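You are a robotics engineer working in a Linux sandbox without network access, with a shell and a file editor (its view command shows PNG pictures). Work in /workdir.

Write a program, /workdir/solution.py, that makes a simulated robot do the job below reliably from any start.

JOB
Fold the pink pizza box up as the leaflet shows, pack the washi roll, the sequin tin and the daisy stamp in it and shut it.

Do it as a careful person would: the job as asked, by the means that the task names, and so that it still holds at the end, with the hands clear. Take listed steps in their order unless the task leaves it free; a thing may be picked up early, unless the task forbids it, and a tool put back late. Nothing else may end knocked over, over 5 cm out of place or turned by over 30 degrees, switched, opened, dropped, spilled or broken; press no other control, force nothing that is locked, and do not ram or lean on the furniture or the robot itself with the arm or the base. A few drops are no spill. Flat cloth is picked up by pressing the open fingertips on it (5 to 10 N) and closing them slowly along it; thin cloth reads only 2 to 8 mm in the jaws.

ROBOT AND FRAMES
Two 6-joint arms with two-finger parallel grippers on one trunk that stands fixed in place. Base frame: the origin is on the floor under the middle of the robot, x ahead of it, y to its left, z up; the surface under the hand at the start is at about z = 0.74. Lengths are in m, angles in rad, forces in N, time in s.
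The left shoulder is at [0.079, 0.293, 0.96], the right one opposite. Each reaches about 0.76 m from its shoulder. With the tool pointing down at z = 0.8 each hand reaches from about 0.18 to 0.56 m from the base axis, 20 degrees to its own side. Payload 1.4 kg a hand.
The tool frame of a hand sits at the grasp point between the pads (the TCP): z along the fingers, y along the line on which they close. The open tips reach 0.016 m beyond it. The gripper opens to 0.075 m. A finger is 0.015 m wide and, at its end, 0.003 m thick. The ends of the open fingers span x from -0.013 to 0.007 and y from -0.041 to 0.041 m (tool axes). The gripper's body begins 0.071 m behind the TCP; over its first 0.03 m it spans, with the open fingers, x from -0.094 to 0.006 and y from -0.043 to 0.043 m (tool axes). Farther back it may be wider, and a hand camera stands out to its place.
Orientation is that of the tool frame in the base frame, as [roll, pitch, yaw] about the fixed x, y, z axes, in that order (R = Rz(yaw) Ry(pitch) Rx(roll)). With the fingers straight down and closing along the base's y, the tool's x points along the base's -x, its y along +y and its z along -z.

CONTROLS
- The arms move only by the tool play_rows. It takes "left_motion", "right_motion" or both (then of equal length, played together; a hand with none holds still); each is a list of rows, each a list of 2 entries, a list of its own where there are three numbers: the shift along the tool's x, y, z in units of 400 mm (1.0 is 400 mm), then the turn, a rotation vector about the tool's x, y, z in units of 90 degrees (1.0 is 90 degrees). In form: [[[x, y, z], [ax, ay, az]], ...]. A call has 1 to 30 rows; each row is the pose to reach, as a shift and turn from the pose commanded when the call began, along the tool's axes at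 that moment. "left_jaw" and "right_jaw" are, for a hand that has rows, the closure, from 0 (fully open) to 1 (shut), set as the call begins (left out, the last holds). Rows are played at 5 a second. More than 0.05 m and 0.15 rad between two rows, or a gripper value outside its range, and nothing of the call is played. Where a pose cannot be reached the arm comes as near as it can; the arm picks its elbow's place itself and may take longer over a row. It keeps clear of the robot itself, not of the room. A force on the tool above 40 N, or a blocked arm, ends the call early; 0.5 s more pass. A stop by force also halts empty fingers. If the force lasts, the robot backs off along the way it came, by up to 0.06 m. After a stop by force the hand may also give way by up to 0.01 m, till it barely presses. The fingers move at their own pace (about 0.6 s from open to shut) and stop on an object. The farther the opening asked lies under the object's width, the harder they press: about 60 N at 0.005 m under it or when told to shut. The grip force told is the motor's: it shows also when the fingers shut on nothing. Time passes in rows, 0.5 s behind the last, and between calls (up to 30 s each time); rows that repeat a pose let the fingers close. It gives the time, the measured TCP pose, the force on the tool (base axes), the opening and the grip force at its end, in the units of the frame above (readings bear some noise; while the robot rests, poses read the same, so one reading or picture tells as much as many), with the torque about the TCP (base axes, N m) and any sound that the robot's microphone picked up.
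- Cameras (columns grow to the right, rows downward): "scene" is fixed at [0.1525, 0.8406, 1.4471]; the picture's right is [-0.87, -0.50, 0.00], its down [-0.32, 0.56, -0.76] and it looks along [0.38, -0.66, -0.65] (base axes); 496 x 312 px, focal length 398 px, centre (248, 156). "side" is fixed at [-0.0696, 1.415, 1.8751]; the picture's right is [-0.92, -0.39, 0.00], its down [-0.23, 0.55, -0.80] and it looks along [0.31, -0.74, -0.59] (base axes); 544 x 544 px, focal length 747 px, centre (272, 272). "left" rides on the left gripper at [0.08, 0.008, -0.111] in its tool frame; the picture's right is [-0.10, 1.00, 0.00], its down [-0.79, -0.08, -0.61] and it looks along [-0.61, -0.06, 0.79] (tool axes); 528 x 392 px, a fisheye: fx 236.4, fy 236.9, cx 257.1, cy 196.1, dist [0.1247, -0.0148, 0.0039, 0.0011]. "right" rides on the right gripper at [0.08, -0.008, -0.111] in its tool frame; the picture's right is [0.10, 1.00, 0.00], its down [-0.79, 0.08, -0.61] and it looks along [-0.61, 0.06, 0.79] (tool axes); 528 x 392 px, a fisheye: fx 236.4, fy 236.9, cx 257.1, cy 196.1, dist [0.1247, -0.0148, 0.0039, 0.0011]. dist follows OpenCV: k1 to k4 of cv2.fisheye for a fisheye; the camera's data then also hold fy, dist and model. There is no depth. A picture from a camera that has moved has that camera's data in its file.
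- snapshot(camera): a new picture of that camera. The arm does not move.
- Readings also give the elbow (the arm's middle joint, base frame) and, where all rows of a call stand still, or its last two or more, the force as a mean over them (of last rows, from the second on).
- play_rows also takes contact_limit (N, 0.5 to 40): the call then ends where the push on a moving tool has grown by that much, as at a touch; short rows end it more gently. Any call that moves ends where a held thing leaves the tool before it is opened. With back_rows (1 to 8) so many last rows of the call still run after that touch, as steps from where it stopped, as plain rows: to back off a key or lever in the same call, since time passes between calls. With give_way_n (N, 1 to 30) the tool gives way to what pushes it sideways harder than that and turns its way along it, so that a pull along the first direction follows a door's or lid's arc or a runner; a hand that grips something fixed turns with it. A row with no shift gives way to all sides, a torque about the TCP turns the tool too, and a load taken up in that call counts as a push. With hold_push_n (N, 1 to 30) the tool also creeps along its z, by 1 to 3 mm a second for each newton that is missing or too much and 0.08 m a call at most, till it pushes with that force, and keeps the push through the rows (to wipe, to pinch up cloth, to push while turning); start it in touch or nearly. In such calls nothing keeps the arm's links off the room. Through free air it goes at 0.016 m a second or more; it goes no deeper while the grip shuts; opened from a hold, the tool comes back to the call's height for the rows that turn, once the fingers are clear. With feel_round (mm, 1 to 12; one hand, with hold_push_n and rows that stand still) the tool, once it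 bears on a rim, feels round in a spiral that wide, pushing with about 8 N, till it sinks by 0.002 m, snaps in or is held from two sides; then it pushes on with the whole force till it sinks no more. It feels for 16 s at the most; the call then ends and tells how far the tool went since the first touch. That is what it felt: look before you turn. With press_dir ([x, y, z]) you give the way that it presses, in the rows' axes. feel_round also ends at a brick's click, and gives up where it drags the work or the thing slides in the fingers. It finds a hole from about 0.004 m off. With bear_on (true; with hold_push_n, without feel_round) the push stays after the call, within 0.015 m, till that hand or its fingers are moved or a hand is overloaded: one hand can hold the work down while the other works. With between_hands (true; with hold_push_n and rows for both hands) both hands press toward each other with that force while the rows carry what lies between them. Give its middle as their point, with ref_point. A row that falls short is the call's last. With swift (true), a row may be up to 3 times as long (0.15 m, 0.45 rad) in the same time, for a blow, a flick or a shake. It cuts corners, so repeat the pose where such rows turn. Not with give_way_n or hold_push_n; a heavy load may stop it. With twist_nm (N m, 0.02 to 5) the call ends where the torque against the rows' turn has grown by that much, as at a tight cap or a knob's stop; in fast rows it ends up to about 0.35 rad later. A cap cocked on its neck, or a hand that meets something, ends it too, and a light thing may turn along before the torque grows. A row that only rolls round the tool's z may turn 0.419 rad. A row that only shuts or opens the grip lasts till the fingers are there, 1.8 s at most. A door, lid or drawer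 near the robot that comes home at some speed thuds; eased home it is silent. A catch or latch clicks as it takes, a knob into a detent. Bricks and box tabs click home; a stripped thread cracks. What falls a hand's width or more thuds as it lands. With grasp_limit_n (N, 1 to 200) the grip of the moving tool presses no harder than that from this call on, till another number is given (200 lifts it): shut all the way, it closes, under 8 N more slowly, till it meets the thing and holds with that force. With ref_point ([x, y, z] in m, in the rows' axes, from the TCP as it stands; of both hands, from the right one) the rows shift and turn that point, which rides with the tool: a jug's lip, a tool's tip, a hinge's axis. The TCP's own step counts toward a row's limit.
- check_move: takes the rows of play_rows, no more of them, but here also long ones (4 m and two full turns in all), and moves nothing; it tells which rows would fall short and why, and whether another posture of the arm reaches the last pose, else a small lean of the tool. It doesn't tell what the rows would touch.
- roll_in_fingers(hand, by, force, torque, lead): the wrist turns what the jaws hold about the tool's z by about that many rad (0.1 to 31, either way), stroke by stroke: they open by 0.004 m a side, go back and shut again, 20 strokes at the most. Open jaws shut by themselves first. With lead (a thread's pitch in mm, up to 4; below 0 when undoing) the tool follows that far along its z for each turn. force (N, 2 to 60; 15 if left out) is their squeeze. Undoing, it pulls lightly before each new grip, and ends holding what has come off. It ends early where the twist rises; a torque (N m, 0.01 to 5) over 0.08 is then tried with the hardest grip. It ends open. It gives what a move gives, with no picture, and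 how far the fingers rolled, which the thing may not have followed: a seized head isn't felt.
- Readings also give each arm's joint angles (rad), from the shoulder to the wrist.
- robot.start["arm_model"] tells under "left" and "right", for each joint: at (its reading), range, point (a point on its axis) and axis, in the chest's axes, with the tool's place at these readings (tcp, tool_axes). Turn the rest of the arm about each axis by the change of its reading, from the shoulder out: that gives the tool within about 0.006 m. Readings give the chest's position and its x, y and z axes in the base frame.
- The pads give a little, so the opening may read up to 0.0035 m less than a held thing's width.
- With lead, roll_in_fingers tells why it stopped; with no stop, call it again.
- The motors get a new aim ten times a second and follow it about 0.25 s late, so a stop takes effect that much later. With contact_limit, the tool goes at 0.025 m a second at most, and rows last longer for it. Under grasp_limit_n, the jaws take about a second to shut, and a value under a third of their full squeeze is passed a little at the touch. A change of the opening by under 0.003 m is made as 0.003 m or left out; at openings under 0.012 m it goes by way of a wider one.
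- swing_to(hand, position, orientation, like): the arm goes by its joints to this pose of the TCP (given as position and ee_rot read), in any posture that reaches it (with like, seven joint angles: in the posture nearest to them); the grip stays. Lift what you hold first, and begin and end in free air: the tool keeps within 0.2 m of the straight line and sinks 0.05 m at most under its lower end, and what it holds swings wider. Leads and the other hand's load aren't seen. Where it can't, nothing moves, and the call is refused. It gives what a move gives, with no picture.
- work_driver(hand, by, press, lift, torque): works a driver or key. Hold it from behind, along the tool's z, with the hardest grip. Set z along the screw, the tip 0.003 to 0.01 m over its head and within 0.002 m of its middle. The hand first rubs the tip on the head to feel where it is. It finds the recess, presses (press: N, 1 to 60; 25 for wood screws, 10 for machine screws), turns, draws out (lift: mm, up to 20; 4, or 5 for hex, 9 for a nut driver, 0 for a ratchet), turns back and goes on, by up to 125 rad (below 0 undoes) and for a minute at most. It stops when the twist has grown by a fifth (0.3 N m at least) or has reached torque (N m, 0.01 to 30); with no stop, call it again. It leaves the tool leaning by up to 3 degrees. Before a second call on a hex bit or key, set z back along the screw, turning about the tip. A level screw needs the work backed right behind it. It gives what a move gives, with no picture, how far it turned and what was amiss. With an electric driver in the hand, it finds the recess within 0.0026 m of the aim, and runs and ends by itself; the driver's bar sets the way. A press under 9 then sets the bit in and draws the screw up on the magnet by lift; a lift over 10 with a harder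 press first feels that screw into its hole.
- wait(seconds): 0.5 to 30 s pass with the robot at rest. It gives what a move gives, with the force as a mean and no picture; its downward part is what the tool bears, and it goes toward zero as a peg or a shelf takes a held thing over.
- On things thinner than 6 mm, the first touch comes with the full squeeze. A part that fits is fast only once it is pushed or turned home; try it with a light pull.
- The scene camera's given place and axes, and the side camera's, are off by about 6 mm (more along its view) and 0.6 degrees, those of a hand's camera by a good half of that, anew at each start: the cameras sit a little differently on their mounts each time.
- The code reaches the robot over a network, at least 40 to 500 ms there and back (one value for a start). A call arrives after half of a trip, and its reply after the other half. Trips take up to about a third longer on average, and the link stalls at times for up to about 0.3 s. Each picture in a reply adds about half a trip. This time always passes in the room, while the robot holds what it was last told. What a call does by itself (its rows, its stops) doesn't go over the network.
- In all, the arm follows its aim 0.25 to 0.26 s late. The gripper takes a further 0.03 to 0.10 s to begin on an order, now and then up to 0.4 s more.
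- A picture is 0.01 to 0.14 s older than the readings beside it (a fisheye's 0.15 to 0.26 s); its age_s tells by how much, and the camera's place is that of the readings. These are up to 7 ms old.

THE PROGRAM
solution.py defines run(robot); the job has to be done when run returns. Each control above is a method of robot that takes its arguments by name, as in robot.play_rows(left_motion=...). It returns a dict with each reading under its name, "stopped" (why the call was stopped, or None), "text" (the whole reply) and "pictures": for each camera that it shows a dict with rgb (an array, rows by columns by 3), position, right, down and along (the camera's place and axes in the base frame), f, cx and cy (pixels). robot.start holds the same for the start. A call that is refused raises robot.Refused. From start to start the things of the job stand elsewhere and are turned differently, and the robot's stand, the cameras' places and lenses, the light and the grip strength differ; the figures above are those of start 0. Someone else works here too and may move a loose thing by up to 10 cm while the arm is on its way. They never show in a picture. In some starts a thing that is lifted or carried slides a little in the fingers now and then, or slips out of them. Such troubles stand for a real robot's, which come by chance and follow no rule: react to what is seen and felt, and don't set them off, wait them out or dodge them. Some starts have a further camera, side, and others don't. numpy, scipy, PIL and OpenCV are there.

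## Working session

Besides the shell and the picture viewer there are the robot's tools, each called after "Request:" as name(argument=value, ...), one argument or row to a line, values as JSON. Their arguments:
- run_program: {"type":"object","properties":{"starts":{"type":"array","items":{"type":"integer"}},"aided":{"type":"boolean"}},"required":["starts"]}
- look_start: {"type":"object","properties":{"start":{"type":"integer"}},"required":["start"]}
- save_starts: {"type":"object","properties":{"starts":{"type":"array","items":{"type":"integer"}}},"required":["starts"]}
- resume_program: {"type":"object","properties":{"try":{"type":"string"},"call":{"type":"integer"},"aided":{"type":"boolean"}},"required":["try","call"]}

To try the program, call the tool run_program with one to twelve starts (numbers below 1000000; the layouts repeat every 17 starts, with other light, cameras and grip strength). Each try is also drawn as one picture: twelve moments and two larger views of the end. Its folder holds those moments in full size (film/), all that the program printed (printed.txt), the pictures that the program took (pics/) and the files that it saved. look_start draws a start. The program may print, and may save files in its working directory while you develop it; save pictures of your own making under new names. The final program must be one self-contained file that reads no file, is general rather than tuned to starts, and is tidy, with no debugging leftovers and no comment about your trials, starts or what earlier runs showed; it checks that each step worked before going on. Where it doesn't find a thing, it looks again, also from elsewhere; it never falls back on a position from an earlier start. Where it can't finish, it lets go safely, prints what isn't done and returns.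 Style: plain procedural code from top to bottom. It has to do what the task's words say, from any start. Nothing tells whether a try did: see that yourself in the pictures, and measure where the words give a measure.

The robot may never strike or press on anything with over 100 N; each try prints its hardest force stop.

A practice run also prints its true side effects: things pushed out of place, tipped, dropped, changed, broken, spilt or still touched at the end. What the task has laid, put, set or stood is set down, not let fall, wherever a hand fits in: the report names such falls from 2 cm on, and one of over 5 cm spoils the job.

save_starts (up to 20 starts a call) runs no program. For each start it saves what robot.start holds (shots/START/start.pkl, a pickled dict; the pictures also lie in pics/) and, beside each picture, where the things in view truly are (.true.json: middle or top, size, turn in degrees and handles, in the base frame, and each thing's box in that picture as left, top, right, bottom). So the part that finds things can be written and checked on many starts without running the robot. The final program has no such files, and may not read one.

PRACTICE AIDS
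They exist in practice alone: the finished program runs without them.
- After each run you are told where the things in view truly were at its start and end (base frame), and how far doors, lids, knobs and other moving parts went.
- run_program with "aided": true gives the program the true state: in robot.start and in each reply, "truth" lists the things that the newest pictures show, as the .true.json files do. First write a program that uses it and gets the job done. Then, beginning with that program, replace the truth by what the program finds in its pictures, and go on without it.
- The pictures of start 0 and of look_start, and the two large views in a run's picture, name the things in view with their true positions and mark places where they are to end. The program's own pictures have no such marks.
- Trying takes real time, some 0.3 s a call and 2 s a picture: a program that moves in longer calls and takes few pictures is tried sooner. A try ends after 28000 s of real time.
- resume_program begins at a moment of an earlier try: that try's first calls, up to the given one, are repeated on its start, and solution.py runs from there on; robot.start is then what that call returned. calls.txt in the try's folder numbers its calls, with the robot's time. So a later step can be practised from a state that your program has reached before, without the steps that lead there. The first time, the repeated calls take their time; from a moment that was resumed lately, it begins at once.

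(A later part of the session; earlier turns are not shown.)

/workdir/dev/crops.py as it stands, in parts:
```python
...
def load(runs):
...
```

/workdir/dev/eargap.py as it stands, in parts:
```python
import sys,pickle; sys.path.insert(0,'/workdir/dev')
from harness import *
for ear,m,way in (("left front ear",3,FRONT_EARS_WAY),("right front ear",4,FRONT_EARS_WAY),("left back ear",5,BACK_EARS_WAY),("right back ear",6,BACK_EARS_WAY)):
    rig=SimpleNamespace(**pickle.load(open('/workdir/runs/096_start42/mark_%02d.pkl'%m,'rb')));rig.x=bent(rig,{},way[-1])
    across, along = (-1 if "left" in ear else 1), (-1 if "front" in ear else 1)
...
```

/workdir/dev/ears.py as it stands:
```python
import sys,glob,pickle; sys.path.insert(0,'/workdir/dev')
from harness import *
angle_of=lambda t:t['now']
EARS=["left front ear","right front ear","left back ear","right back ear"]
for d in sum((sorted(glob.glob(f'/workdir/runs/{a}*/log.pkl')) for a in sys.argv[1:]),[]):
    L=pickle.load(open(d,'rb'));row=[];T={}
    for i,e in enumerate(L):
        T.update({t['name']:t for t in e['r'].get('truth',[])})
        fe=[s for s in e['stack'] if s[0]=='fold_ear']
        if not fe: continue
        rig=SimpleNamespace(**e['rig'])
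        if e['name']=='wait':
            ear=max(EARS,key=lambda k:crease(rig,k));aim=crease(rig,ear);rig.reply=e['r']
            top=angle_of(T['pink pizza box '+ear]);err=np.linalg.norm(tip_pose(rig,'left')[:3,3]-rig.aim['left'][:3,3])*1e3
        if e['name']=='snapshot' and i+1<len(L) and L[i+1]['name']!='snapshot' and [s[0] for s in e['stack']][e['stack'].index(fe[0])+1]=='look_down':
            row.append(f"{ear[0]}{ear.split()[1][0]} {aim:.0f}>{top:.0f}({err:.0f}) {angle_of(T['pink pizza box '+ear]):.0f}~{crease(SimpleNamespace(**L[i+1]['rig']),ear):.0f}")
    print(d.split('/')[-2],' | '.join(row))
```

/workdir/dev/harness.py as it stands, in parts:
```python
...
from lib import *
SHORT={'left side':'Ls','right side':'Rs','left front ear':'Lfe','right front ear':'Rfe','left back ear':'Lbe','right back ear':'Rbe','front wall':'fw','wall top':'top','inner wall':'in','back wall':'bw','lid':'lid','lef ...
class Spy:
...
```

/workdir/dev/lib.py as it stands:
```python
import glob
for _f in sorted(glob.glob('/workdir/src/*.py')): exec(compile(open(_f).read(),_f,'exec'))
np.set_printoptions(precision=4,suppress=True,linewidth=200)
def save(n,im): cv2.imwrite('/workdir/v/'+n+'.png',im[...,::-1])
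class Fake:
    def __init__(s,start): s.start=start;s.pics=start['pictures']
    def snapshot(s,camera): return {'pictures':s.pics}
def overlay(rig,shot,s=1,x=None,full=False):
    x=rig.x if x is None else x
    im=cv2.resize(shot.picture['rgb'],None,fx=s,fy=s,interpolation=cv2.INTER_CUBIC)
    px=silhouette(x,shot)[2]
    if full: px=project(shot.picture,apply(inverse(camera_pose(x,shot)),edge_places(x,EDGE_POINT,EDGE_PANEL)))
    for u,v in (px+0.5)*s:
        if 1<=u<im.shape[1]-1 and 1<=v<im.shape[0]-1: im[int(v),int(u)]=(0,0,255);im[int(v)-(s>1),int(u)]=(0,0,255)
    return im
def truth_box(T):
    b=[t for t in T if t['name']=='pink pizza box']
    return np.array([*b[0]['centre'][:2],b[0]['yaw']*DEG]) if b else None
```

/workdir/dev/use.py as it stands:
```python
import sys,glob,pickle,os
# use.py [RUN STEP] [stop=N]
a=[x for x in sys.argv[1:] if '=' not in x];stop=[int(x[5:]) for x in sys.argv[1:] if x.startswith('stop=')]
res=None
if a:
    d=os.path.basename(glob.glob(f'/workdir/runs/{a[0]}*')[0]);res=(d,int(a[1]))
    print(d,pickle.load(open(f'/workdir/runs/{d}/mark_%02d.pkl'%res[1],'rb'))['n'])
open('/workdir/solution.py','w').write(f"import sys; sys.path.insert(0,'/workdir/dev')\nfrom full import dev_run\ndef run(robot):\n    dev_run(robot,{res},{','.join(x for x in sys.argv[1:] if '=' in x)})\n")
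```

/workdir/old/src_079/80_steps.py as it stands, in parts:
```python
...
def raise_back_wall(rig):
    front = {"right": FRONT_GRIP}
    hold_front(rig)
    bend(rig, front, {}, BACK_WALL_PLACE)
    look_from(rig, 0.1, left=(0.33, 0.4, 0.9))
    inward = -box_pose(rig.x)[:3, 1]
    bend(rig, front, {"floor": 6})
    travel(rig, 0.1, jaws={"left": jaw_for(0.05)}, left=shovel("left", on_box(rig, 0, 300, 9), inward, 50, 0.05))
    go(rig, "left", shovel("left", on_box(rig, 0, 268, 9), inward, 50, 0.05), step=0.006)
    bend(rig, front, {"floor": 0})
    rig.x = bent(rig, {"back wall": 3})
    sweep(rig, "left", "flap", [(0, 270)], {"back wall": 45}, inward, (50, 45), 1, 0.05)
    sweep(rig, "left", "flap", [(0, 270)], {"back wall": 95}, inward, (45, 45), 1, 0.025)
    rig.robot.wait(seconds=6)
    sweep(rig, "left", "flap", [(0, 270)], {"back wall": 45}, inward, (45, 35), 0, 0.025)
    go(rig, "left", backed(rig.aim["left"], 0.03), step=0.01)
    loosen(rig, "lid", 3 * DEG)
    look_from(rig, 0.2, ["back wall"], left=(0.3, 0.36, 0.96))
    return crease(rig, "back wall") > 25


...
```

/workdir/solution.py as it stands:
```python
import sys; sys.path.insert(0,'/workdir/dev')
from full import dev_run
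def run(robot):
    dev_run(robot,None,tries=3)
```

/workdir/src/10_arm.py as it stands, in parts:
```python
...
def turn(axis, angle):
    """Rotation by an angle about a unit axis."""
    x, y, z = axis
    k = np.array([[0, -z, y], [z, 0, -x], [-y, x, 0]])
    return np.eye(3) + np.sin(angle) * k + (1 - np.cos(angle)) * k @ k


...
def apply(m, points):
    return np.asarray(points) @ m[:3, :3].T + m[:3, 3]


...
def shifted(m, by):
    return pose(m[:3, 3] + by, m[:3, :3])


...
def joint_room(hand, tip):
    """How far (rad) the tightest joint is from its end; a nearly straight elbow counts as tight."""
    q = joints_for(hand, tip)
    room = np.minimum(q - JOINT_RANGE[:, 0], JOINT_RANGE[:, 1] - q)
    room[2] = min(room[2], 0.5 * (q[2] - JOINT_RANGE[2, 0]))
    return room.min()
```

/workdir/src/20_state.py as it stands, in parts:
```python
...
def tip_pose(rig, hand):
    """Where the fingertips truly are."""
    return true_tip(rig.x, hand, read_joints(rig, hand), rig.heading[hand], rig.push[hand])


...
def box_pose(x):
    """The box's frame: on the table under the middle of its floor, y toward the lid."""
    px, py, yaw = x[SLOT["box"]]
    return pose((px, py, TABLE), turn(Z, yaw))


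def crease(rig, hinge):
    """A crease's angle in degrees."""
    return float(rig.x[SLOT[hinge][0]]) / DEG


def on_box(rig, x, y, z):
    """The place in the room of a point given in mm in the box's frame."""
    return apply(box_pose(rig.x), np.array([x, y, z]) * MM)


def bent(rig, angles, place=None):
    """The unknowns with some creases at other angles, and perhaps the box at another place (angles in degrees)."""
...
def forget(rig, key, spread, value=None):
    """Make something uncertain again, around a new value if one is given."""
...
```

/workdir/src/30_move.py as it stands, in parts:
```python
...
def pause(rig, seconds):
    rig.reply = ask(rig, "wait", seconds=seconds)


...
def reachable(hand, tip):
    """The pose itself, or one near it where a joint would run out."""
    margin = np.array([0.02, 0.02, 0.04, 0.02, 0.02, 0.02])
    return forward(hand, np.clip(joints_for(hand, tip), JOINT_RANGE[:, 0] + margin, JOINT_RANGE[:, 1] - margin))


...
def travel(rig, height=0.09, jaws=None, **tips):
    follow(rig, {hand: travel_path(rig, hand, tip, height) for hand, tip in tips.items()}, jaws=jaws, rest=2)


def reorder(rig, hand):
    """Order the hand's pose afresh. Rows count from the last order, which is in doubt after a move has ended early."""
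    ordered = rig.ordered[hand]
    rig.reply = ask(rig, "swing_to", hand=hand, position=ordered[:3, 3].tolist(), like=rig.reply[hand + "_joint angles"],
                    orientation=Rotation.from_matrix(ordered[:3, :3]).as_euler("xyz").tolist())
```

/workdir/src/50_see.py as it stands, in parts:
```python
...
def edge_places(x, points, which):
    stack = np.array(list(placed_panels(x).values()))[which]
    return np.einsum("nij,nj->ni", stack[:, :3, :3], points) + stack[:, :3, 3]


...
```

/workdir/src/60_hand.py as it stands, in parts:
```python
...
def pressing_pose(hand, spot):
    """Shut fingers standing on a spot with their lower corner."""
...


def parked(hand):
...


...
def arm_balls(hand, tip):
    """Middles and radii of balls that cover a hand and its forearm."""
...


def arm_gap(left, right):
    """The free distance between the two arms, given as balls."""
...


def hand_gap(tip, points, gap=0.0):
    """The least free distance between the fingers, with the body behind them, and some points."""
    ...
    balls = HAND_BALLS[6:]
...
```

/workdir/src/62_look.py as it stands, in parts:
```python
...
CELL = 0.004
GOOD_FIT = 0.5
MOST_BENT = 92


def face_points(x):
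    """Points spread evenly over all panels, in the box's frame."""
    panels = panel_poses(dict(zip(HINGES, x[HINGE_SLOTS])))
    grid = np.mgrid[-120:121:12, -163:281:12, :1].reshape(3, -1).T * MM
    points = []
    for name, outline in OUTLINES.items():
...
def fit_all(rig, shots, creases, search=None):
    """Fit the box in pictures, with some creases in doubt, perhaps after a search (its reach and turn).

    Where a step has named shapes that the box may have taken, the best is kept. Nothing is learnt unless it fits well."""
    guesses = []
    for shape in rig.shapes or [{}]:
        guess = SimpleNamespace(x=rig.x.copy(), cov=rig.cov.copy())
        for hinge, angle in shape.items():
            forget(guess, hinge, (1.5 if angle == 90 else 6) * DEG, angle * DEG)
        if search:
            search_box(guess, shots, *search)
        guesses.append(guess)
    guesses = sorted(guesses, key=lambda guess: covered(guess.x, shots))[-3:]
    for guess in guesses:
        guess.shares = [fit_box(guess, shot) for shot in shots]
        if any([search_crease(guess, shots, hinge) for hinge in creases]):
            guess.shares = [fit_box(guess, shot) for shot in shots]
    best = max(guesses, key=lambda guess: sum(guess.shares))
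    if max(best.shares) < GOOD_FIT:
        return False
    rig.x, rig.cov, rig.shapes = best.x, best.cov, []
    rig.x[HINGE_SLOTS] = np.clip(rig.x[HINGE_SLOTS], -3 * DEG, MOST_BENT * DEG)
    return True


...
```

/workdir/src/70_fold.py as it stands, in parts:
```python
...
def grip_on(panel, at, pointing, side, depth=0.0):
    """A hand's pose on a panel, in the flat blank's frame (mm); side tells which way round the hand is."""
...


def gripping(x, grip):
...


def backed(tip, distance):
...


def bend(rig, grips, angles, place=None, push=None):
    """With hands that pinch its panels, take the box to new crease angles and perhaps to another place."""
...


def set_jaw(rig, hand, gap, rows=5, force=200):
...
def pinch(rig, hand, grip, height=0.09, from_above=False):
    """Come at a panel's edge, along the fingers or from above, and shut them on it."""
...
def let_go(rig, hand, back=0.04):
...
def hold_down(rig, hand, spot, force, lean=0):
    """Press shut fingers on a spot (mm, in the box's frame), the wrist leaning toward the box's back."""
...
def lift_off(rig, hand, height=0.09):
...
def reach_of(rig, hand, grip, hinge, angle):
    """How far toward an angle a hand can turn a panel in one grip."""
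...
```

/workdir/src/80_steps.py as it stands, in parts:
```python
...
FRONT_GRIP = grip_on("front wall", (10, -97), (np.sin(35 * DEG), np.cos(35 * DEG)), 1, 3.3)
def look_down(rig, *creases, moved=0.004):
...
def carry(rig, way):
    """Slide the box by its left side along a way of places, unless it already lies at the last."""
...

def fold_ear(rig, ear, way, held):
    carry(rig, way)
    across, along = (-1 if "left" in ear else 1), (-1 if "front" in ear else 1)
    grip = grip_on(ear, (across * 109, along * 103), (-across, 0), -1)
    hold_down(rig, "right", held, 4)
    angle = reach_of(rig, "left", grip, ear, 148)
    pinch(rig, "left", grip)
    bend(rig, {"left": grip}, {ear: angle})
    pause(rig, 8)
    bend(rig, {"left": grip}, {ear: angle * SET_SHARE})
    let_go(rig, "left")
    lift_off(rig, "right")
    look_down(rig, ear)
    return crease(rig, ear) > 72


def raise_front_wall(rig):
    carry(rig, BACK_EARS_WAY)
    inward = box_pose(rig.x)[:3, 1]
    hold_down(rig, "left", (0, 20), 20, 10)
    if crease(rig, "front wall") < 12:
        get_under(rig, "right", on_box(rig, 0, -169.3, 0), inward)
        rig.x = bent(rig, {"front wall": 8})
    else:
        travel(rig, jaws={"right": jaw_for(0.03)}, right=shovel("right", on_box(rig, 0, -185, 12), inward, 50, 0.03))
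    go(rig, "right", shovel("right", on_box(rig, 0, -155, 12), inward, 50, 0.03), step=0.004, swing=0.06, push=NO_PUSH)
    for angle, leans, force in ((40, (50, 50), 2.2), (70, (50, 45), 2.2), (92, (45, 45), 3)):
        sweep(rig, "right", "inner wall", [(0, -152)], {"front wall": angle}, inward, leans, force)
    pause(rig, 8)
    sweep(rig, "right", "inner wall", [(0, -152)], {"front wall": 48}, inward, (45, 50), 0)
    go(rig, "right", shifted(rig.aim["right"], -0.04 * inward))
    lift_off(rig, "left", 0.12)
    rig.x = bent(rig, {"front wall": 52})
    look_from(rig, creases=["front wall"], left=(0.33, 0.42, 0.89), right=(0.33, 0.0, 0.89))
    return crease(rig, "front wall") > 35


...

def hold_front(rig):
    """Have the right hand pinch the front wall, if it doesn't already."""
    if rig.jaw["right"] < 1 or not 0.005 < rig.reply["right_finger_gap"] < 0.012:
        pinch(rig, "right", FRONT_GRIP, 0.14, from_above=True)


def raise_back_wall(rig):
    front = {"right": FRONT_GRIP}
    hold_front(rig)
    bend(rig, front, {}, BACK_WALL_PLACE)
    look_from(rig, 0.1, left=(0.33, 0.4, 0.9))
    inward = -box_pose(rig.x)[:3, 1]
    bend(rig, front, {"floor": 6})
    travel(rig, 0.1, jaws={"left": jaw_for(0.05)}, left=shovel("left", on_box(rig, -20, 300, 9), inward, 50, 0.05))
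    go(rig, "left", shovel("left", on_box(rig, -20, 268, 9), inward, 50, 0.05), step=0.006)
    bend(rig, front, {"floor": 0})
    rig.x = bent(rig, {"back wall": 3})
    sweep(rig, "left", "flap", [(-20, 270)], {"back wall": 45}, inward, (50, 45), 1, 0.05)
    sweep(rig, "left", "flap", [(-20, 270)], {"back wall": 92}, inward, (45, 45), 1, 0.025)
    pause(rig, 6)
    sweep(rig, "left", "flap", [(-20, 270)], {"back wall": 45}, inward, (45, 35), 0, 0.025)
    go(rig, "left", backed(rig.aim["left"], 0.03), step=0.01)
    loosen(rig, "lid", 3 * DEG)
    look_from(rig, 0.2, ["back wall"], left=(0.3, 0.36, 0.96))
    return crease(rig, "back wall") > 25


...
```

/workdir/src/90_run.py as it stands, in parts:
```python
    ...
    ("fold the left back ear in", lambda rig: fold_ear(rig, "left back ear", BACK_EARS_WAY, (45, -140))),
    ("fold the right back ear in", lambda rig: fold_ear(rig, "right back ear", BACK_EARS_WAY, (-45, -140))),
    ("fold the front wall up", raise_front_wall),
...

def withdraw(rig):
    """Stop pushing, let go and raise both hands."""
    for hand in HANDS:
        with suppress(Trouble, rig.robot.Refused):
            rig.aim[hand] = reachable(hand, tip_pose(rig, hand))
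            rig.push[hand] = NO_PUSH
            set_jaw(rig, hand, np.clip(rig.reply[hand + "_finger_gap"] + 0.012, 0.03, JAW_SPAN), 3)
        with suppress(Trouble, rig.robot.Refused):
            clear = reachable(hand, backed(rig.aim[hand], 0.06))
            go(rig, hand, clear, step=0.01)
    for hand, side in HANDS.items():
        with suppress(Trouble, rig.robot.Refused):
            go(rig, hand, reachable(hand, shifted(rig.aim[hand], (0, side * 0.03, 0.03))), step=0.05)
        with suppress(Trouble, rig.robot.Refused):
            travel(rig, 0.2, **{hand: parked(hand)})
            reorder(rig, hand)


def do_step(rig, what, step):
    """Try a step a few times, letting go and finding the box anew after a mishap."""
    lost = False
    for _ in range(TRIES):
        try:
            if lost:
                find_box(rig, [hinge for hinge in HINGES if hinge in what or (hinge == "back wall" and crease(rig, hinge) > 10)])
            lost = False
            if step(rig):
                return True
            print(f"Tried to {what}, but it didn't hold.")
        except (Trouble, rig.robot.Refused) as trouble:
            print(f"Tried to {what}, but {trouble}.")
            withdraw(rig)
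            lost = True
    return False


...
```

```bash
cd /workdir; python3 - <<'E'
import sys,pickle; sys.path.insert(0,'/workdir/dev')
from harness import *
ear,m,way="right back ear",6,BACK_EARS_WAY
rig=SimpleNamespace(**pickle.load(open('/workdir/runs/096_start42/mark_%02d.pkl'%m,'rb')));rig.x=bent(rig,{},way[-1])
side=list(PANELS).index('right side')
for held,hl in (((-45,-140),0),((-45,-140),-12),((-55,-155),0),((-55,-155),-12),((-20,-155),-15)):
  R=pressing_pose('right',on_box(rig,*held,2.8));R[:3,:3]=turn(box_pose(rig.x)[:3,0],-hl*DEG)@R[:3,:3]
  print(held,hl,'R room',round(joint_room('right',R),2),'body',round((apply(R,HAND_BALLS[:,:3])[:,0]-HAND_BALLS[:,3]).min(),3))
  for at,lean in (((109,103),0),((110,108),8),((110,107),12),((110,106),16)):
        grip=grip_on(ear,at,(-1,-np.tan(lean*DEG)),-1)
        x=bent(rig,{ear:148});t=gripping(x,grip);P=edge_places(x,EDGE_POINT,EDGE_PANEL)
        a,b=arm_balls('left',t),arm_balls('right',R);D=np.linalg.norm(a[0][:,None]-b[0],axis=2)-a[1][:,None]-b[1]
        print('   ',at,lean,'arm gap %.0f'%(1e3*D.min()),np.unravel_index(D.argmin(),D.shape),'side',[round(1e3*hand_gap(shifted(t,-dz*Z),P[EDGE_PANEL==side],0.003)-1.4,1) for dz in (0,.006)],'room',round(joint_room('left',gripping(bent(rig,{ear:10}),grip)),2))
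E
```

```text
(-45, -140) 0 R room 0.46 body 0.221
    (109, 103) 0 arm gap 47 (np.int64(10), np.int64(5)) side [np.float64(-1.3), np.float64(-4.8)] room 0.3
    (110, 108) 8 arm gap 21 (np.int64(10), np.int64(5)) side [np.float64(3.9), np.float64(0.6)] room 0.23
    (110, 107) 12 arm gap 11 (np.int64(10), np.int64(5)) side [np.float64(4.4), np.float64(1.7)] room 0.2
    (110, 106) 16 arm gap 1 (np.int64(10), np.int64(5)) side [np.float64(5.0), np.float64(2.3)] room 0.17
(-45, -140) -12 R room 0.64 body 0.218
    (109, 103) 0 arm gap 65 (np.int64(10), np.int64(5)) side [np.float64(-1.3), np.float64(-4.8)] room 0.3
    (110, 108) 8 arm gap 39 (np.int64(10), np.int64(5)) side [np.float64(3.9), np.float64(0.6)] room 0.23
    (110, 107) 12 arm gap 29 (np.int64(10), np.int64(5)) side [np.float64(4.4), np.float64(1.7)] room 0.2
    (110, 106) 16 arm gap 20 (np.int64(10), np.int64(5)) side [np.float64(5.0), np.float64(2.3)] room 0.17
(-55, -155) 0 R room 0.49 body 0.211
    (109, 103) 0 arm gap 58 (np.int64(10), np.int64(11)) side [np.float64(-1.3), np.float64(-4.8)] room 0.3
    (110, 108) 8 arm gap 33 (np.int64(10), np.int64(5)) side [np.float64(3.9), np.float64(0.6)] room 0.23
    (110, 107) 12 arm gap 23 (np.int64(10), np.int64(5)) side [np.float64(4.4), np.float64(1.7)] room 0.2
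    (110, 106) 16 arm gap 13 (np.int64(10), np.int64(5)) side [np.float64(5.0), np.float64(2.3)] room 0.17
(-55, -155) -12 R room 0.67 body 0.208
    (109, 103) 0 arm gap 76 (np.int64(10), np.int64(5)) side [np.float64(-1.3), np.float64(-4.8)] room 0.3
    (110, 108) 8 arm gap 50 (np.int64(10), np.int64(5)) side [np.float64(3.9), np.float64(0.6)] room 0.23
    (110, 107) 12 arm gap 41 (np.int64(10), np.int64(5)) side [np.float64(4.4), np.float64(1.7)] room 0.2
    (110, 106) 16 arm gap 31 (np.int64(10), np.int64(5)) side [np.float64(5.0), np.float64(2.3)] room 0.17
(-20, -155) -15 R room 0.68 body 0.234
    (109, 103) 0 arm gap 74 (np.int64(10), np.int64(4)) side [np.float64(-1.3), np.float64(-4.8)] room 0.3
    (110, 108) 8 arm gap 47 (np.int64(10), np.int64(4)) side [np.float64(3.9), np.float64(0.6)] room 0.23
    (110, 107) 12 arm gap 38 (np.int64(10), np.int64(4)) side [np.float64(4.4), np.float64(1.7)] room 0.2
    (110, 106) 16 arm gap 28 (np.int64(10), np.int64(4)) side [np.float64(5.0), np.float64(2.3)] room 0.17
```

```bash
cd /workdir; python3 - <<'E'
import sys,pickle; sys.path.insert(0,'/workdir/dev')
from harness import *
for ear,m,way,held in (("left front ear",3,FRONT_EARS_WAY,(30,180)),("right front ear",4,FRONT_EARS_WAY,(15,185)),("left back ear",5,BACK_EARS_WAY,(45,-140)),("right back ear",6,BACK_EARS_WAY,(-45,-152))):
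    rig=SimpleNamespace(**pickle.load(open('/workdir/runs/096_start42/mark_%02d.pkl'%m,'rb')));rig.x=bent(rig,{},way[-1])
    across, along = (-1 if "left" in ear else 1), (-1 if "front" in ear else 1)
    for at,lean,hl in (((109,103),0,0),((110,107),12,0),((110,107),12,-12*along)):
        R=pressing_pose('right',on_box(rig,*held,2.8));R[:3,:3]=turn(box_pose(rig.x)[:3,0],-hl*DEG)@R[:3,:3]
        grip=grip_on(ear,(across*at[0],along*at[1]),(-across,-along*np.tan(lean*DEG)),-1)
        T=[gripping(bent(rig,{ear:a}),grip) for a in (10,40,70,87,110,130,148)];T+=[backed(T[0],0.06),backed(T[3],0.06)]
        body=lambda t:(apply(t,HAND_BALLS[:,:3])[:,0]-HAND_BALLS[:,3]).min()
        print(ear,lean,hl,'L room %.2f body %.3f gap %.0f | R room %.2f body %.3f'%(min(joint_room('left',t) for t in T),min(map(body,T)),1e3*min(arm_gap(arm_balls('left',t),arm_balls('right',R)) for t in T),joint_room('right',R),body(R)))
E
```

```text
left front ear 0 0 L room 0.18 body 0.329 gap 97 | R room 0.33 body 0.345
left front ear 12 0 L room 0.25 body 0.296 gap 61 | R room 0.33 body 0.345
left front ear 12 12 L room 0.25 body 0.296 gap 80 | R room 0.43 body 0.348
right front ear 0 0 L room 0.71 body 0.212 gap 58 | R room 0.26 body 0.359
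right front ear 12 0 L room 0.48 body 0.204 gap 39 | R room 0.26 body 0.359
right front ear 12 12 L room 0.48 body 0.204 gap 62 | R room 0.37 body 0.362
left back ear 0 0 L room 0.67 body 0.218 gap 34 | R room 0.43 body 0.288
left back ear 12 0 L room 0.50 body 0.256 gap 15 | R room 0.43 body 0.288
left back ear 12 -12 L room 0.50 body 0.256 gap 34 | R room 0.60 body 0.286
right back ear 0 0 L room 0.30 body 0.321 gap 52 | R room 0.48 body 0.219
right back ear 12 0 L room 0.17 body 0.282 gap 18 | R room 0.48 body 0.219
right back ear 12 -12 L room 0.17 body 0.282 gap 37 | R room 0.66 body 0.216
```

```bash
cd /workdir; python3 - <<'E'
s=open('src/80_steps.py').read()
a=s.index('def fold_ear');b=s.index('def raise_front_wall')
s=s[:a]+'''def fold_ear(rig, ear, way, held):
    """The left hand leans away from the ear's crease, so that the side wall doesn't stop its finger."""
    carry(rig, way)
    across, along = (-1 if "left" in ear else 1), (-1 if "front" in ear else 1)
    grip = grip_on(ear, (across * 110, along * 107), (-across, -along * np.tan(12 * DEG)), -1)
    hold_down(rig, "right", held, 4, -along * 12)
    rig.x = bent(rig, {ear: max(crease(rig, ear), 10)})
    angle = reach_of(rig, "left", grip, ear, 148)
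    pinch(rig, "left", grip)
    bend(rig, {"left": grip}, {ear: angle})
    pause(rig, 8)
    lag = np.linalg.norm(tip_pose(rig, "left")[:3, 3] - rig.aim["left"][:3, 3])
    bend(rig, {"left": grip}, {ear: angle * SET_SHARE})
    let_go(rig, "left")
    lift_off(rig, "right")
    look_down(rig, ear)
    if crease(rig, ear) < 55:
        return False
    forget(rig, ear, DEG, angle * SET_SHARE * DEG)
    return angle > 142 and lag < 0.01


'''+s[b:]
s=s.replace("BACK_EARS_WAY, (-45, -140)","BACK_EARS_WAY, (-45, -152)")
s=s.replace("on_box(rig, -20, 300, 9)","on_box(rig, 0, 300, 9)").replace("on_box(rig, -20, 268, 9)","on_box(rig, 0, 268, 9)").replace("[(-20, 270)]","[(0, 270)]")
s=s.replace('''def hold_front(rig):
    """Have the right hand pinch the front wall, if it doesn't already."""
    if rig.jaw["right"] < 1 or not 0.005 < rig.reply["right_finger_gap"] < 0.012:
        pinch(''','''def hold_front(rig):
    if not holds_front(rig):
        pinch(''')
open('src/80_steps.py','w').write(s)
s=open('src/90_run.py').read()
s=s.replace("BACK_EARS_WAY, (-45, -140)","BACK_EARS_WAY, (-45, -152)")
a=s.index('def withdraw');b=s.index('def do_step')
s=s[:a]+'''def retire(rig, *hands):
    """Have hands stop pushing, let go, back off and park, as far as they can."""
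    for hand in hands:
        with suppress(Trouble, rig.robot.Refused):
            rig.aim[hand] = reachable(hand, tip_pose(rig, hand))
            rig.push[hand] = NO_PUSH
            set_jaw(rig, hand, np.clip(rig.reply[hand + "_finger_gap"] + 0.012, 0.03, JAW_SPAN), 3)
        with suppress(Trouble, rig.robot.Refused):
            go(rig, hand, reachable(hand, backed(rig.aim[hand], 0.06)), step=0.01)
    for hand in hands:
        with suppress(Trouble, rig.robot.Refused):
            go(rig, hand, reachable(hand, shifted(rig.aim[hand], (0, HANDS[hand] * 0.03, 0.03))), step=0.05)
        with suppress(Trouble, rig.robot.Refused):
            travel(rig, 0.2, **{hand: parked(hand)})
            reorder(rig, hand)


def withdraw(rig):
    """Get both hands clear. A box that is held tipped up is laid flat first."""
    if holds_front(rig) and crease(rig, "floor") > 3:
        retire(rig, "left")
        with suppress(Trouble, rig.robot.Refused):
            bend(rig, {"right": FRONT_GRIP}, {"floor": 0})
        retire(rig, "right")
    else:
        retire(rig, *HANDS)


'''+s[b:]
open('src/90_run.py','w').write(s)
s=open('src/62_look.py').read()
s=s.replace('''GOOD_FIT = 0.5
MOST_BENT = 92

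''','''MOST_BENT = 92


def holds_front(rig):
    """Whether the right hand pinches the finished front wall."""
    return rig.jaw["right"] == 1 and 0.005 < rig.reply["right_finger_gap"] < 0.012

''')
s=s.replace("    if max(best.shares) < GOOD_FIT:","    if max(best.shares) < (0.36 if holds_front(rig) else 0.5):")
open('src/62_look.py','w').write(s)
E
grep -n "GOOD_FIT\|holds_front" src/*.py dev/*.py | cut -c1-120; python3 -m pyflakes --version 2>/dev/null; python3 dev/use.py 096_start42 3 tries=3
```

```text
src/62_look.py:7:def holds_front(rig):
src/62_look.py:88:    if max(best.shares) < (0.36 if holds_front(rig) else 0.5):
src/80_steps.py:224:    if not holds_front(rig):
src/90_run.py:44:    if holds_front(rig) and crease(rig, "floor") > 3:
096_start42 100
```

Request:
resume_program(
  try="096_start42",
  call=100,
  aided=true,
)

```text
start 42: the program ran to its end; ended at 1209 s after 362 calls; force stops 0; side effects: none; picture: runs/097_start42/film.png
truly, at the start (base frame, m): pink pizza box middle [0.38, 0.124, 0.741], turned -89.0 degrees; washi roll middle [0.336, -0.255, 0.752], turned -18.0 degrees; pink pizza box inside top [0.382, 0.124, 0.743], turned -89.0 degrees; sequin tin middle [0.381, -0.194, 0.752], turned -6.0 degrees; daisy stamp middle [0.384, -0.119, 0.753], turned -26.0 degrees; goods tray middle [0.37, -0.19, 0.746], turned -18.0 degrees; pink pizza box right front ear middle [0.288, 0.021, 0.741], turned to -0.0 degrees (shut 90.0, open 0.0); pink pizza box wall top middle [0.26, 0.121, 0.741], turned to -0.0 degrees (shut 90.0, open 0.0); pink pizza box front wall middle [0.287, 0.122, 0.741], turned to -0.0 degrees (shut 90.0, open 0.0); pink pizza box inner wall middle [0.233, 0.121, 0.741], turned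 to 0.0 degrees (shut 90.0, open 0.0); pink pizza box right side middle [0.383, 0.023, 0.741], turned to -0.0 degrees (shut 90.0, open 0.0); pink pizza box left front ear middle [0.283, 0.222, 0.741], turned to -0.0 degrees (shut 90.0, open 0.0); pink pizza box left side middle [0.378, 0.224, 0.741], turned to -0.0 degrees (shut 90.0, open 0.0); pink pizza box right back ear middle [0.475, 0.025, 0.741], turned to 0.0 degrees (shut 90.0, open 0.0); pink pizza box back wall middle [0.474, 0.126, 0.741], turned to -0.0 degrees (shut 90.0, open 0.0); pink pizza box left back ear middle [0.471, 0.226, 0.741], turned to 0.0 degrees (shut 90.0, open 0.0)
truly, at the end (base frame, m): pink pizza box middle [0.422, 0.174, 0.741], turned 9.0 degrees; washi roll middle [0.41, 0.215, 0.751], turned 41.0 degrees; pink pizza box inside top [0.422, 0.176, 0.743], turned 9.0 degrees; sequin tin middle [0.396, 0.169, 0.751], turned 88.0 degrees; daisy stamp middle [0.454, 0.167, 0.752], turned -5.0 degrees; pink pizza box left back ear middle [0.363, 0.232, 0.766], turned to 89.6 degrees (shut 90.0, open 0.0); pink pizza box left front ear middle [0.385, 0.102, 0.766], turned to 89.6 degrees (shut 90.0, open 0.0); pink pizza box back wall middle [0.411, 0.243, 0.766], turned to 89.9 degrees (shut 90.0, open 0.0); pink pizza box wall top middle [0.432, 0.109, 0.79], turned to 85.6 degrees (shut 90.0, open 0.0); pink pizza box front wall middle [0.432, 0.106, 0.766], turned to 89.4 degrees (shut 90.0, open 0.0); pink pizza box inner wall middle [0.431, 0.113, 0.766], turned to 93.5 degrees (shut 90.0, open 0.0); pink pizza box lid flap middle [0.431, 0.116, 0.768], turned to 89.0 degrees (shut 90.0, open 0.0); pink pizza box right back ear middle [0.461, 0.247, 0.766], turned to 89.6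 degrees (shut 90.0, open 0.0); goods tray middle [0.374, -0.193, 0.746], turned -18.0 degrees; pink pizza box left side middle [0.346, 0.163, 0.766], turned to 89.3 degrees (shut 90.0, open 0.0); pink pizza box left lid wing middle [0.35, 0.166, 0.77], turned to 88.4 degrees (shut 90.0, open 0.0)
truly, parts that move: pink pizza box right front ear turns from 90 (shut) to 0 (open) degrees: -0 at the start, -12.7 to 148 on the way, 89.6 at the end; pink pizza box wall top turns from 90 (shut) to 0 (open) degrees: -0 at the start, -0.2 to 97.7 on the way, 85.6 at the end; pink pizza box front wall turns from 90 (shut) to 0 (open) degrees: -0 at the start, -0.2 to 91.2 on the way, 89.4 at the end; pink pizza box inner wall turns from 90 (shut) to 0 (open) degrees: 0 at the start, 0 to 110.1 on the way, 93.5 at the end; pink pizza box right side turns from 90 (shut) to 0 (open) degrees: -0 at the start, -0 to 142.4 on the way, 89.3 at the end; pink pizza box left front ear turns from 90 (shut) to 0 (open) degrees: -0 at the start, -13.2 to 148.7 on the way, 89.6 at the end; pink pizza box left side turns from 90 (shut) to 0 (open) degrees: -0 at the start, -0 to 142.6 on the way, 89.3 at the end; pink pizza box right back ear turns from 90 (shut) to 0 (open) degrees: 0 at the start, -12.9 to 148.1 on the way, 89.6 at the end
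all steps done | retries: 0
```

```bash
cd /workdir; python3 dev/ears.py 097; grep -v "stops so far" runs/097*/trace.txt | cut -c1-200
```

```text
097_start42 lf 148>149(3) 87~87 | rf 148>148(3) 87~87 | lb 148>148(2) 87~87 | rb 148>148(7) 87~87
[129 345s] #4 fold the left front ear in: Ls=84 Rs=83 Lfe=87 Rfe=-1 Lbe=-1 Rbe=-1 box 417,375,-154 est-5-1+0
      fits l65r69 l52r75
[147 398s] #5 fold the right front ear in: Ls=84 Rs=85 Lfe=87 Rfe=87 Rbe=-1 box 416,375,-154 est-4-0+0
      fits l60r80
[177 479s] #6 fold the left back ear in: Ls=85 Rs=85 Lfe=87 Rfe=87 Lbe=87 box 375,335,-10 est-5-3-0
      fits l63r80 l70r76
[195 530s] #7 fold the right back ear in: Ls=85 Rs=85 Lfe=87 Rfe=87 Lbe=87 Rbe=87 box 375,339,-9 est-5-2-1
      fits l69r78
[216 587s] #8 fold the front wall up: Ls=85 Rs=85 Lfe=88 Rfe=88 Lbe=87 Rbe=87 fw=48 box 374,338,-9 est-4+0-1
      fits l65r58
   [270] ['heard: click, click']
[288 755s] #9 roll the inner wall over: Rfe=90 Lbe=86 Rbe=86 fw=89 top=89 in=90 box 357,181,3 est-5-2-0
      fits l75r69 l52r82l52r89l73r86l82r86 l78r84
[305 804s] #10 fold the back wall up: Ls=89 Rs=89 Lfe=90 Rfe=90 Lbe=88 Rbe=88 fw=90 top=88 in=92 bw=41 flap=1 box 471,176,31 tilt 1 est-3-2-0
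      fits l79 l73
[324 859s] #11 fold the left wing in: Ls=89 Rs=89 Lfe=90 Rfe=90 Lbe=88 Rbe=88 fw=90 top=88 in=93 bw=41 flap=-1 box 465,196,33 tilt 8 est-4-3-1
      fits l65r44 l77r44
[342 909s] #12 fold the right wing in: Ls=89 Rs=89 Lfe=90 Rfe=90 Lbe=88 Rbe=88 fw=90 top=88 in=93 bw=41 Rw=90 box 402,185,62 est-2-3-0
      fits l88r59 l86r65
[359 956s] #13 fold the flap in: Ls=89 Rs=89 Lfe=90 Rfe=90 Lbe=88 Rbe=88 fw=90 top=88 in=93 bw=36 flap=64 box 433,187,9 est-2-5-1
      fits l70r49 l73r58
[386 1012s] #14 pack the washi roll: Ls=89 Rs=89 Lfe=90 Rfe=90 Lbe=88 fw=89 top=86 in=93 Lw=88 Rw=90 flap=64 box 354,156,12 est-7-5-1 wa(-5,42,11 e-2-3) se(-45,-346,12 e-8-6) da(-26,-275,13 e-8-6)
      fits l89r77 l74r73
[406 1060s] #15 pack the sequin tin: Ls=89 Rs=89 Lfe=90 Rfe=90 Lbe=88 fw=89 top=86 in=93 Lw=88 Rw=90 flap=64 box 354,156,12 est-4-3-1 wa(-5,42,11 e-2-4) se(-27,-0,11 e-4-2) da(-24,-277,13 e-9-2)
      fits l77r58
[426 1110s] #16 pack the daisy stamp: Ls=89 Rs=89 Lfe=90 Rfe=90 Lbe=88 fw=89 top=86 in=93 Lw=88 Rw=90 flap=64 box 355,158,12 est-5-5-1 wa(-5,42,11 e-2-4) se(-27,-0,11 e-4-1) da(30,-12,12 e-5-3)
      fits l83r88
[462 1209s] #17 shut the lid: Ls=89 Lfe=90 Lbe=90 Rbe=90 fw=89 top=86 in=94 bw=90 Lw=88 flap=89 box 422,174,9 est-2-1-1 wa(-5,42,11) se(-26,-1,11) da(31,-12,12)
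      fits l76r64 l59r73l69r59l76r86
```

```bash
cd /workdir; sed -i 's/return angle > 142 and lag < 0.01$/return angle > 142 and lag < 0.012/' src/80_steps.py; grep -n "lag <" src/80_steps.py; cp -r src old/src_098; python3 dev/use.py tries=4
```

```text
108:    return angle > 142 and lag < 0.012
```

Request:
run_program(
  starts=[46,47,48,49,50,51,52,53,54,55,56,57],
  aided=true,
)

```text
start 46: the program ran to its end; ended at 1258 s after 493 calls; force stops 0; side effects: none; picture: runs/098_start46/film.png
truly, at the start (base frame, m): pink pizza box middle [0.477, 0.243, 0.741], turned 16.0 degrees; washi roll middle [0.566, -0.067, 0.752], turned 75.0 degrees; pink pizza box inside top [0.476, 0.244, 0.743], turned 16.0 degrees; sequin tin middle [0.503, -0.025, 0.752], turned 87.0 degrees; daisy stamp middle [0.428, -0.026, 0.753], turned 67.0 degrees; pink pizza box left side middle [0.38, 0.215, 0.741], turned to -0.0 degrees (shut 90.0, open 0.0); pink pizza box left back ear middle [0.355, 0.304, 0.741], turned to 0.0 degrees (shut 90.0, open 0.0); pink pizza box left front ear middle [0.407, 0.124, 0.741], turned to -0.0 degrees (shut 90.0, open 0.0); pink pizza box back wall middle [0.451, 0.332, 0.741], turned to -0.0 degrees (shut 90.0, open 0.0); pink pizza box front wall middle [0.503, 0.153, 0.741], turned to -0.0 degrees (shut 90.0, open 0.0); pink pizza box left lid wing middle [0.34, 0.395, 0.741], turned to 0.0 degrees (shut 90.0, open 0.0); pink pizza box wall top middle [0.51, 0.127, 0.741], turned to -0.0 degrees (shut 90.0, open 0.0); pink pizza box inner wall middle [0.518, 0.101, 0.741], turned to 0.0 degrees (shut 90.0, open 0.0); pink pizza box lid middle [0.427, 0.417, 0.741], turned to 0.0 degrees (shut 90.0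, open 0.0); pink pizza box right side middle [0.574, 0.27, 0.741], turned to -0.0 degrees (shut 90.0, open 0.0); pink pizza box right back ear middle [0.548, 0.359, 0.741], turned to 0.0 degrees (shut 90.0, open 0.0)
truly, at the end (base frame, m): pink pizza box middle [0.416, 0.17, 0.741], turned 9.0 degrees; pink pizza box left back ear middle [0.356, 0.227, 0.766], turned to 89.4 degrees (shut 90.0, open 0.0); pink pizza box left front ear middle [0.379, 0.097, 0.766], turned to 89.6 degrees (shut 90.0, open 0.0); pink pizza box back wall middle [0.405, 0.239, 0.766], turned to 87.3 degrees (shut 90.0, open 0.0); pink pizza box wall top middle [0.426, 0.104, 0.79], turned to 87.4 degrees (shut 90.0, open 0.0); pink pizza box front wall middle [0.427, 0.101, 0.766], turned to 89.4 degrees (shut 90.0, open 0.0); pink pizza box lid flap middle [0.425, 0.112, 0.772], turned to 87.7 degrees (shut 90.0, open 0.0); pink pizza box inner wall middle [0.425, 0.108, 0.766], turned to 91.7 degrees (shut 90.0, open 0.0); goods tray middle [0.495, -0.039, 0.746], turned 78.0 degrees; pink pizza box left side middle [0.34, 0.158, 0.766], turned to 89.2 degrees (shut 90.0, open 0.0); pink pizza box left lid wing middle [0.344, 0.162, 0.773], turned to 89.2 degrees (shut 90.0, open 0.0); pink pizza box lid middle [0.415, 0.177, 0.79], turned to 91.8 degrees (shut 90.0, open 0.0); pink pizza box right front ear middle [0.473, 0.112, 0.766], turned to 89.6 degrees (shut 90.0, open 0.0); pink pizza box right lid wing middle [0.487, 0.185, 0.773], turned to 89.1 degrees (shut 90.0, open 0.0); pink pizza box right side middle [0.492, 0.181, 0.766], turned to 89.2 degrees (shut 90.0, open 0.0)
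truly, parts that move: pink pizza box left side turns from 90 (shut) to 0 (open) degrees: -0 at the start, -0.1 to 141.9 on the way, 89.2 at the end; pink pizza box left back ear turns from 90 (shut) to 0 (open) degrees: 0 at the start, -12 to 147.9 on the way, 89.4 at the end; pink pizza box left front ear turns from 90 (shut) to 0 (open) degrees: -0 at the start, -11.7 to 148.3 on the way, 89.6 at the end; pink pizza box back wall turns from 90 (shut) to 0 (open) degrees: -0 at the start, -1.2 to 90.5 on the way, 87.3 at the end; pink pizza box front wall turns from 90 (shut) to 0 (open) degrees: -0 at the start, -0.4 to 91.1 on the way, 89.4 at the end; pink pizza box left lid wing turns from 90 (shut) to 0 (open) degrees: 0 at the start, -0.6 to 151.4 on the way, 89.2 at the end; pink pizza box wall top turns from 90 (shut) to 0 (open) degrees: -0 at the start, -0.1 to 97.5 on the way, 87.4 at the end; pink pizza box inner wall turns from 90 (shut) to 0 (open) degrees: 0 at the start, -0.1 to 106.8 on the way, 91.7 at the end
all steps done | retries: 0

start 47: the program ran to its end; ended at 1219 s after 450 calls; force stops 0; side effects: none; picture: runs/098_start47/film.png
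truly, at the start (base frame, m): pink pizza box middle [0.365, 0.073, 0.741], turned -83.0 degrees; washi roll middle [0.55, -0.173, 0.752], turned 131.0 degrees; pink pizza box inside top [0.366, 0.073, 0.743], turned -83.0 degrees; sequin tin middle [0.48, -0.202, 0.752], turned 143.0 degrees; daisy stamp middle [0.439, -0.264, 0.753], turned 123.0 degrees; pink pizza box front wall middle [0.272, 0.061, 0.741], turned to -0.0 degrees (shut 90.0, open 0.0); pink pizza box wall top middle [0.245, 0.058, 0.741], turned to -0.0 degrees (shut 90.0, open 0.0); pink pizza box inner wall middle [0.218, 0.055, 0.741], turned to 0.0 degrees (shut 90.0, open 0.0); pink pizza box right front ear middle [0.283, -0.039, 0.741], turned to -0.0 degrees (shut 90.0, open 0.0); pink pizza box left front ear middle [0.258, 0.161, 0.741], turned to -0.0 degrees (shut 90.0, open 0.0); pink pizza box right side middle [0.377, -0.027, 0.741], turned to -0.0 degrees (shut 90.0, open 0.0); pink pizza box left side middle [0.352, 0.173, 0.741], turned to -0.0 degrees (shut 90.0, open 0.0); pink pizza box back wall middle [0.457, 0.085, 0.741], turned to -0.0 degrees (shut 90.0, open 0.0); pink pizza box right back ear middle [0.469, -0.015, 0.741], turned to 0.0 degrees (shut 90.0, open 0.0); pink pizza box left back ear middle [0.444, 0.185, 0.741], turned to 0.0 degrees (shut 90.0, open 0.0); goods tray middle [0.488, -0.211, 0.746], turned 131.0 degrees
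truly, at the end (base frame, m): pink pizza box middle [0.421, 0.177, 0.741], turned 9.0 degrees; washi roll middle [0.409, 0.218, 0.751], turned -144.0 degrees; pink pizza box left back ear middle [0.361, 0.234, 0.766], turned to 89.6 degrees (shut 90.0, open 0.0); pink pizza box left front ear middle [0.385, 0.105, 0.766], turned to 89.6 degrees (shut 90.0, open 0.0); pink pizza box back wall middle [0.41, 0.246, 0.766], turned to 89.7 degrees (shut 90.0, open 0.0); pink pizza box wall top middle [0.432, 0.112, 0.79], turned to 87.0 degrees (shut 90.0, open 0.0); pink pizza box front wall middle [0.432, 0.109, 0.766], turned to 89.4 degrees (shut 90.0, open 0.0); pink pizza box inner wall middle [0.431, 0.116, 0.766], turned to 92.2 degrees (shut 90.0, open 0.0); pink pizza box lid flap middle [0.43, 0.119, 0.768], turned to 89.2 degrees (shut 90.0, open 0.0); pink pizza box right back ear middle [0.459, 0.251, 0.766], turned to 89.6 degrees (shut 90.0, open 0.0); pink pizza box left side middle [0.345, 0.165, 0.766], turned to 89.2 degrees (shut 90.0, open 0.0); pink pizza box left lid wing middle [0.349, 0.168, 0.771], turned to 88.4 degrees (shut 90.0, open 0.0); pink pizza box lid middle [0.42, 0.183, 0.789], turned to 90.9 degrees (shut 90.0, open 0.0); pink pizza box right front ear middle [0.479, 0.12, 0.766], turned to 89.6 degrees (shut 90.0, open 0.0); pink pizza box right side middle [0.497, 0.19, 0.766], turned to 89.2 degrees (shut 90.0, open 0.0); goods tray middle [0.489, -0.212, 0.746], turned 131.0 degrees
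truly, parts that move: pink pizza box front wall turns from 90 (shut) to 0 (open) degrees: -0 at the start, -0 to 91.3 on the way, 89.4 at the end; pink pizza box wall top turns from 90 (shut) to 0 (open) degrees: -0 at the start, -0.3 to 97.8 on the way, 87 at the end; pink pizza box inner wall turns from 90 (shut) to 0 (open) degrees: 0 at the start, 0 to 107.2 on the way, 92.2 at the end; pink pizza box right front ear turns from 90 (shut) to 0 (open) degrees: -0 at the start, -12.1 to 147.7 on the way, 89.6 at the end; pink pizza box left front ear turns from 90 (shut) to 0 (open) degrees: -0 at the start, -11.6 to 148.7 on the way, 89.6 at the end; pink pizza box right side turns from 90 (shut) to 0 (open) degrees: -0 at the start, -0 to 142.1 on the way, 89.2 at the end; pink pizza box left side turns from 90 (shut) to 0 (open) degrees: -0 at the start, -0 to 141.9 on the way, 89.2 at the end; pink pizza box back wall turns from 90 (shut) to 0 (open) degrees: -0 at the start, -0.8 to 90.6 on the way, 89.7 at the end
all steps done | retries: 0

start 48: the program ran to its end; ended at 1225 s after 462 calls; force stops 0; side effects: none; picture: runs/098_start48/film.png
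truly, at the start (base frame, m): pink pizza box middle [0.46, 0.279, 0.741], turned -160.0 degrees; washi roll middle [0.593, -0.082, 0.752], turned 99.0 degrees; pink pizza box inside top [0.461, 0.277, 0.743], turned -160.0 degrees; sequin tin middle [0.518, -0.07, 0.752], turned 111.0 degrees; daisy stamp middle [0.45, -0.101, 0.753], turned 91.0 degrees; pink pizza box right back ear middle [0.398, 0.157, 0.741], turned to 0.0 degrees (shut 90.0, open 0.0); pink pizza box right side middle [0.366, 0.244, 0.741], turned to -0.0 degrees (shut 90.0, open 0.0); pink pizza box right front ear middle [0.333, 0.333, 0.741], turned to -0.0 degrees (shut 90.0, open 0.0); pink pizza box right lid wing middle [0.439, 0.075, 0.741], turned to 0.0 degrees (shut 90.0, open 0.0); pink pizza box back wall middle [0.492, 0.191, 0.741], turned to -0.0 degrees (shut 90.0, open 0.0); pink pizza box lid middle [0.522, 0.108, 0.741], turned to 0.0 degrees (shut 90.0, open 0.0); pink pizza box front wall middle [0.428, 0.366, 0.741], turned to -0.0 degrees (shut 90.0, open 0.0); goods tray middle [0.52, -0.082, 0.746], turned 99.0 degrees; pink pizza box wall top middle [0.419, 0.392, 0.741], turned to -0.0 degrees (shut 90.0, open 0.0); pink pizza box inner wall middle [0.41, 0.417, 0.741], turned to 0.0 degrees (shut 90.0, open 0.0); pink pizza box lid flap middle [0.551, 0.03, 0.741], turned to 0.0 degrees (shut 90.0, open 0.0)
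truly, at the end (base frame, m): pink pizza box middle [0.416, 0.174, 0.741], turned 8.0 degrees; washi roll middle [0.407, 0.207, 0.751], turned 174.0 degrees; pink pizza box inside top [0.416, 0.175, 0.743], turned 8.0 degrees; sequin tin middle [0.391, 0.158, 0.751], turned -160.0 degrees; pink pizza box left back ear middle [0.357, 0.232, 0.766], turned to 89.6 degrees (shut 90.0, open 0.0); pink pizza box left front ear middle [0.379, 0.101, 0.766], turned to 89.6 degrees (shut 90.0, open 0.0); pink pizza box back wall middle [0.406, 0.242, 0.766], turned to 89.8 degrees (shut 90.0, open 0.0); pink pizza box wall top middle [0.426, 0.108, 0.79], turned to 87.4 degrees (shut 90.0, open 0.0); pink pizza box front wall middle [0.426, 0.105, 0.766], turned to 89.4 degrees (shut 90.0, open 0.0); pink pizza box inner wall middle [0.425, 0.112, 0.766], turned to 91.8 degrees (shut 90.0, open 0.0); pink pizza box right back ear middle [0.456, 0.246, 0.766], turned to 89.6 degrees (shut 90.0, open 0.0); pink pizza box lid flap middle [0.425, 0.115, 0.769], turned to 89.3 degrees (shut 90.0, open 0.0); pink pizza box lid middle [0.416, 0.179, 0.789], turned to 90.8 degrees (shut 90.0, open 0.0); pink pizza box left side middle [0.34, 0.162, 0.766], turned to 89.2 degrees (shut 90.0, open 0.0); pink pizza box left lid wing middle [0.344, 0.165, 0.771], turned to 88.6 degrees (shut 90.0, open 0.0); pink pizza box right front ear middle [0.473, 0.115, 0.766], turned to 89.6 degrees (shut 90.0, open 0.0)
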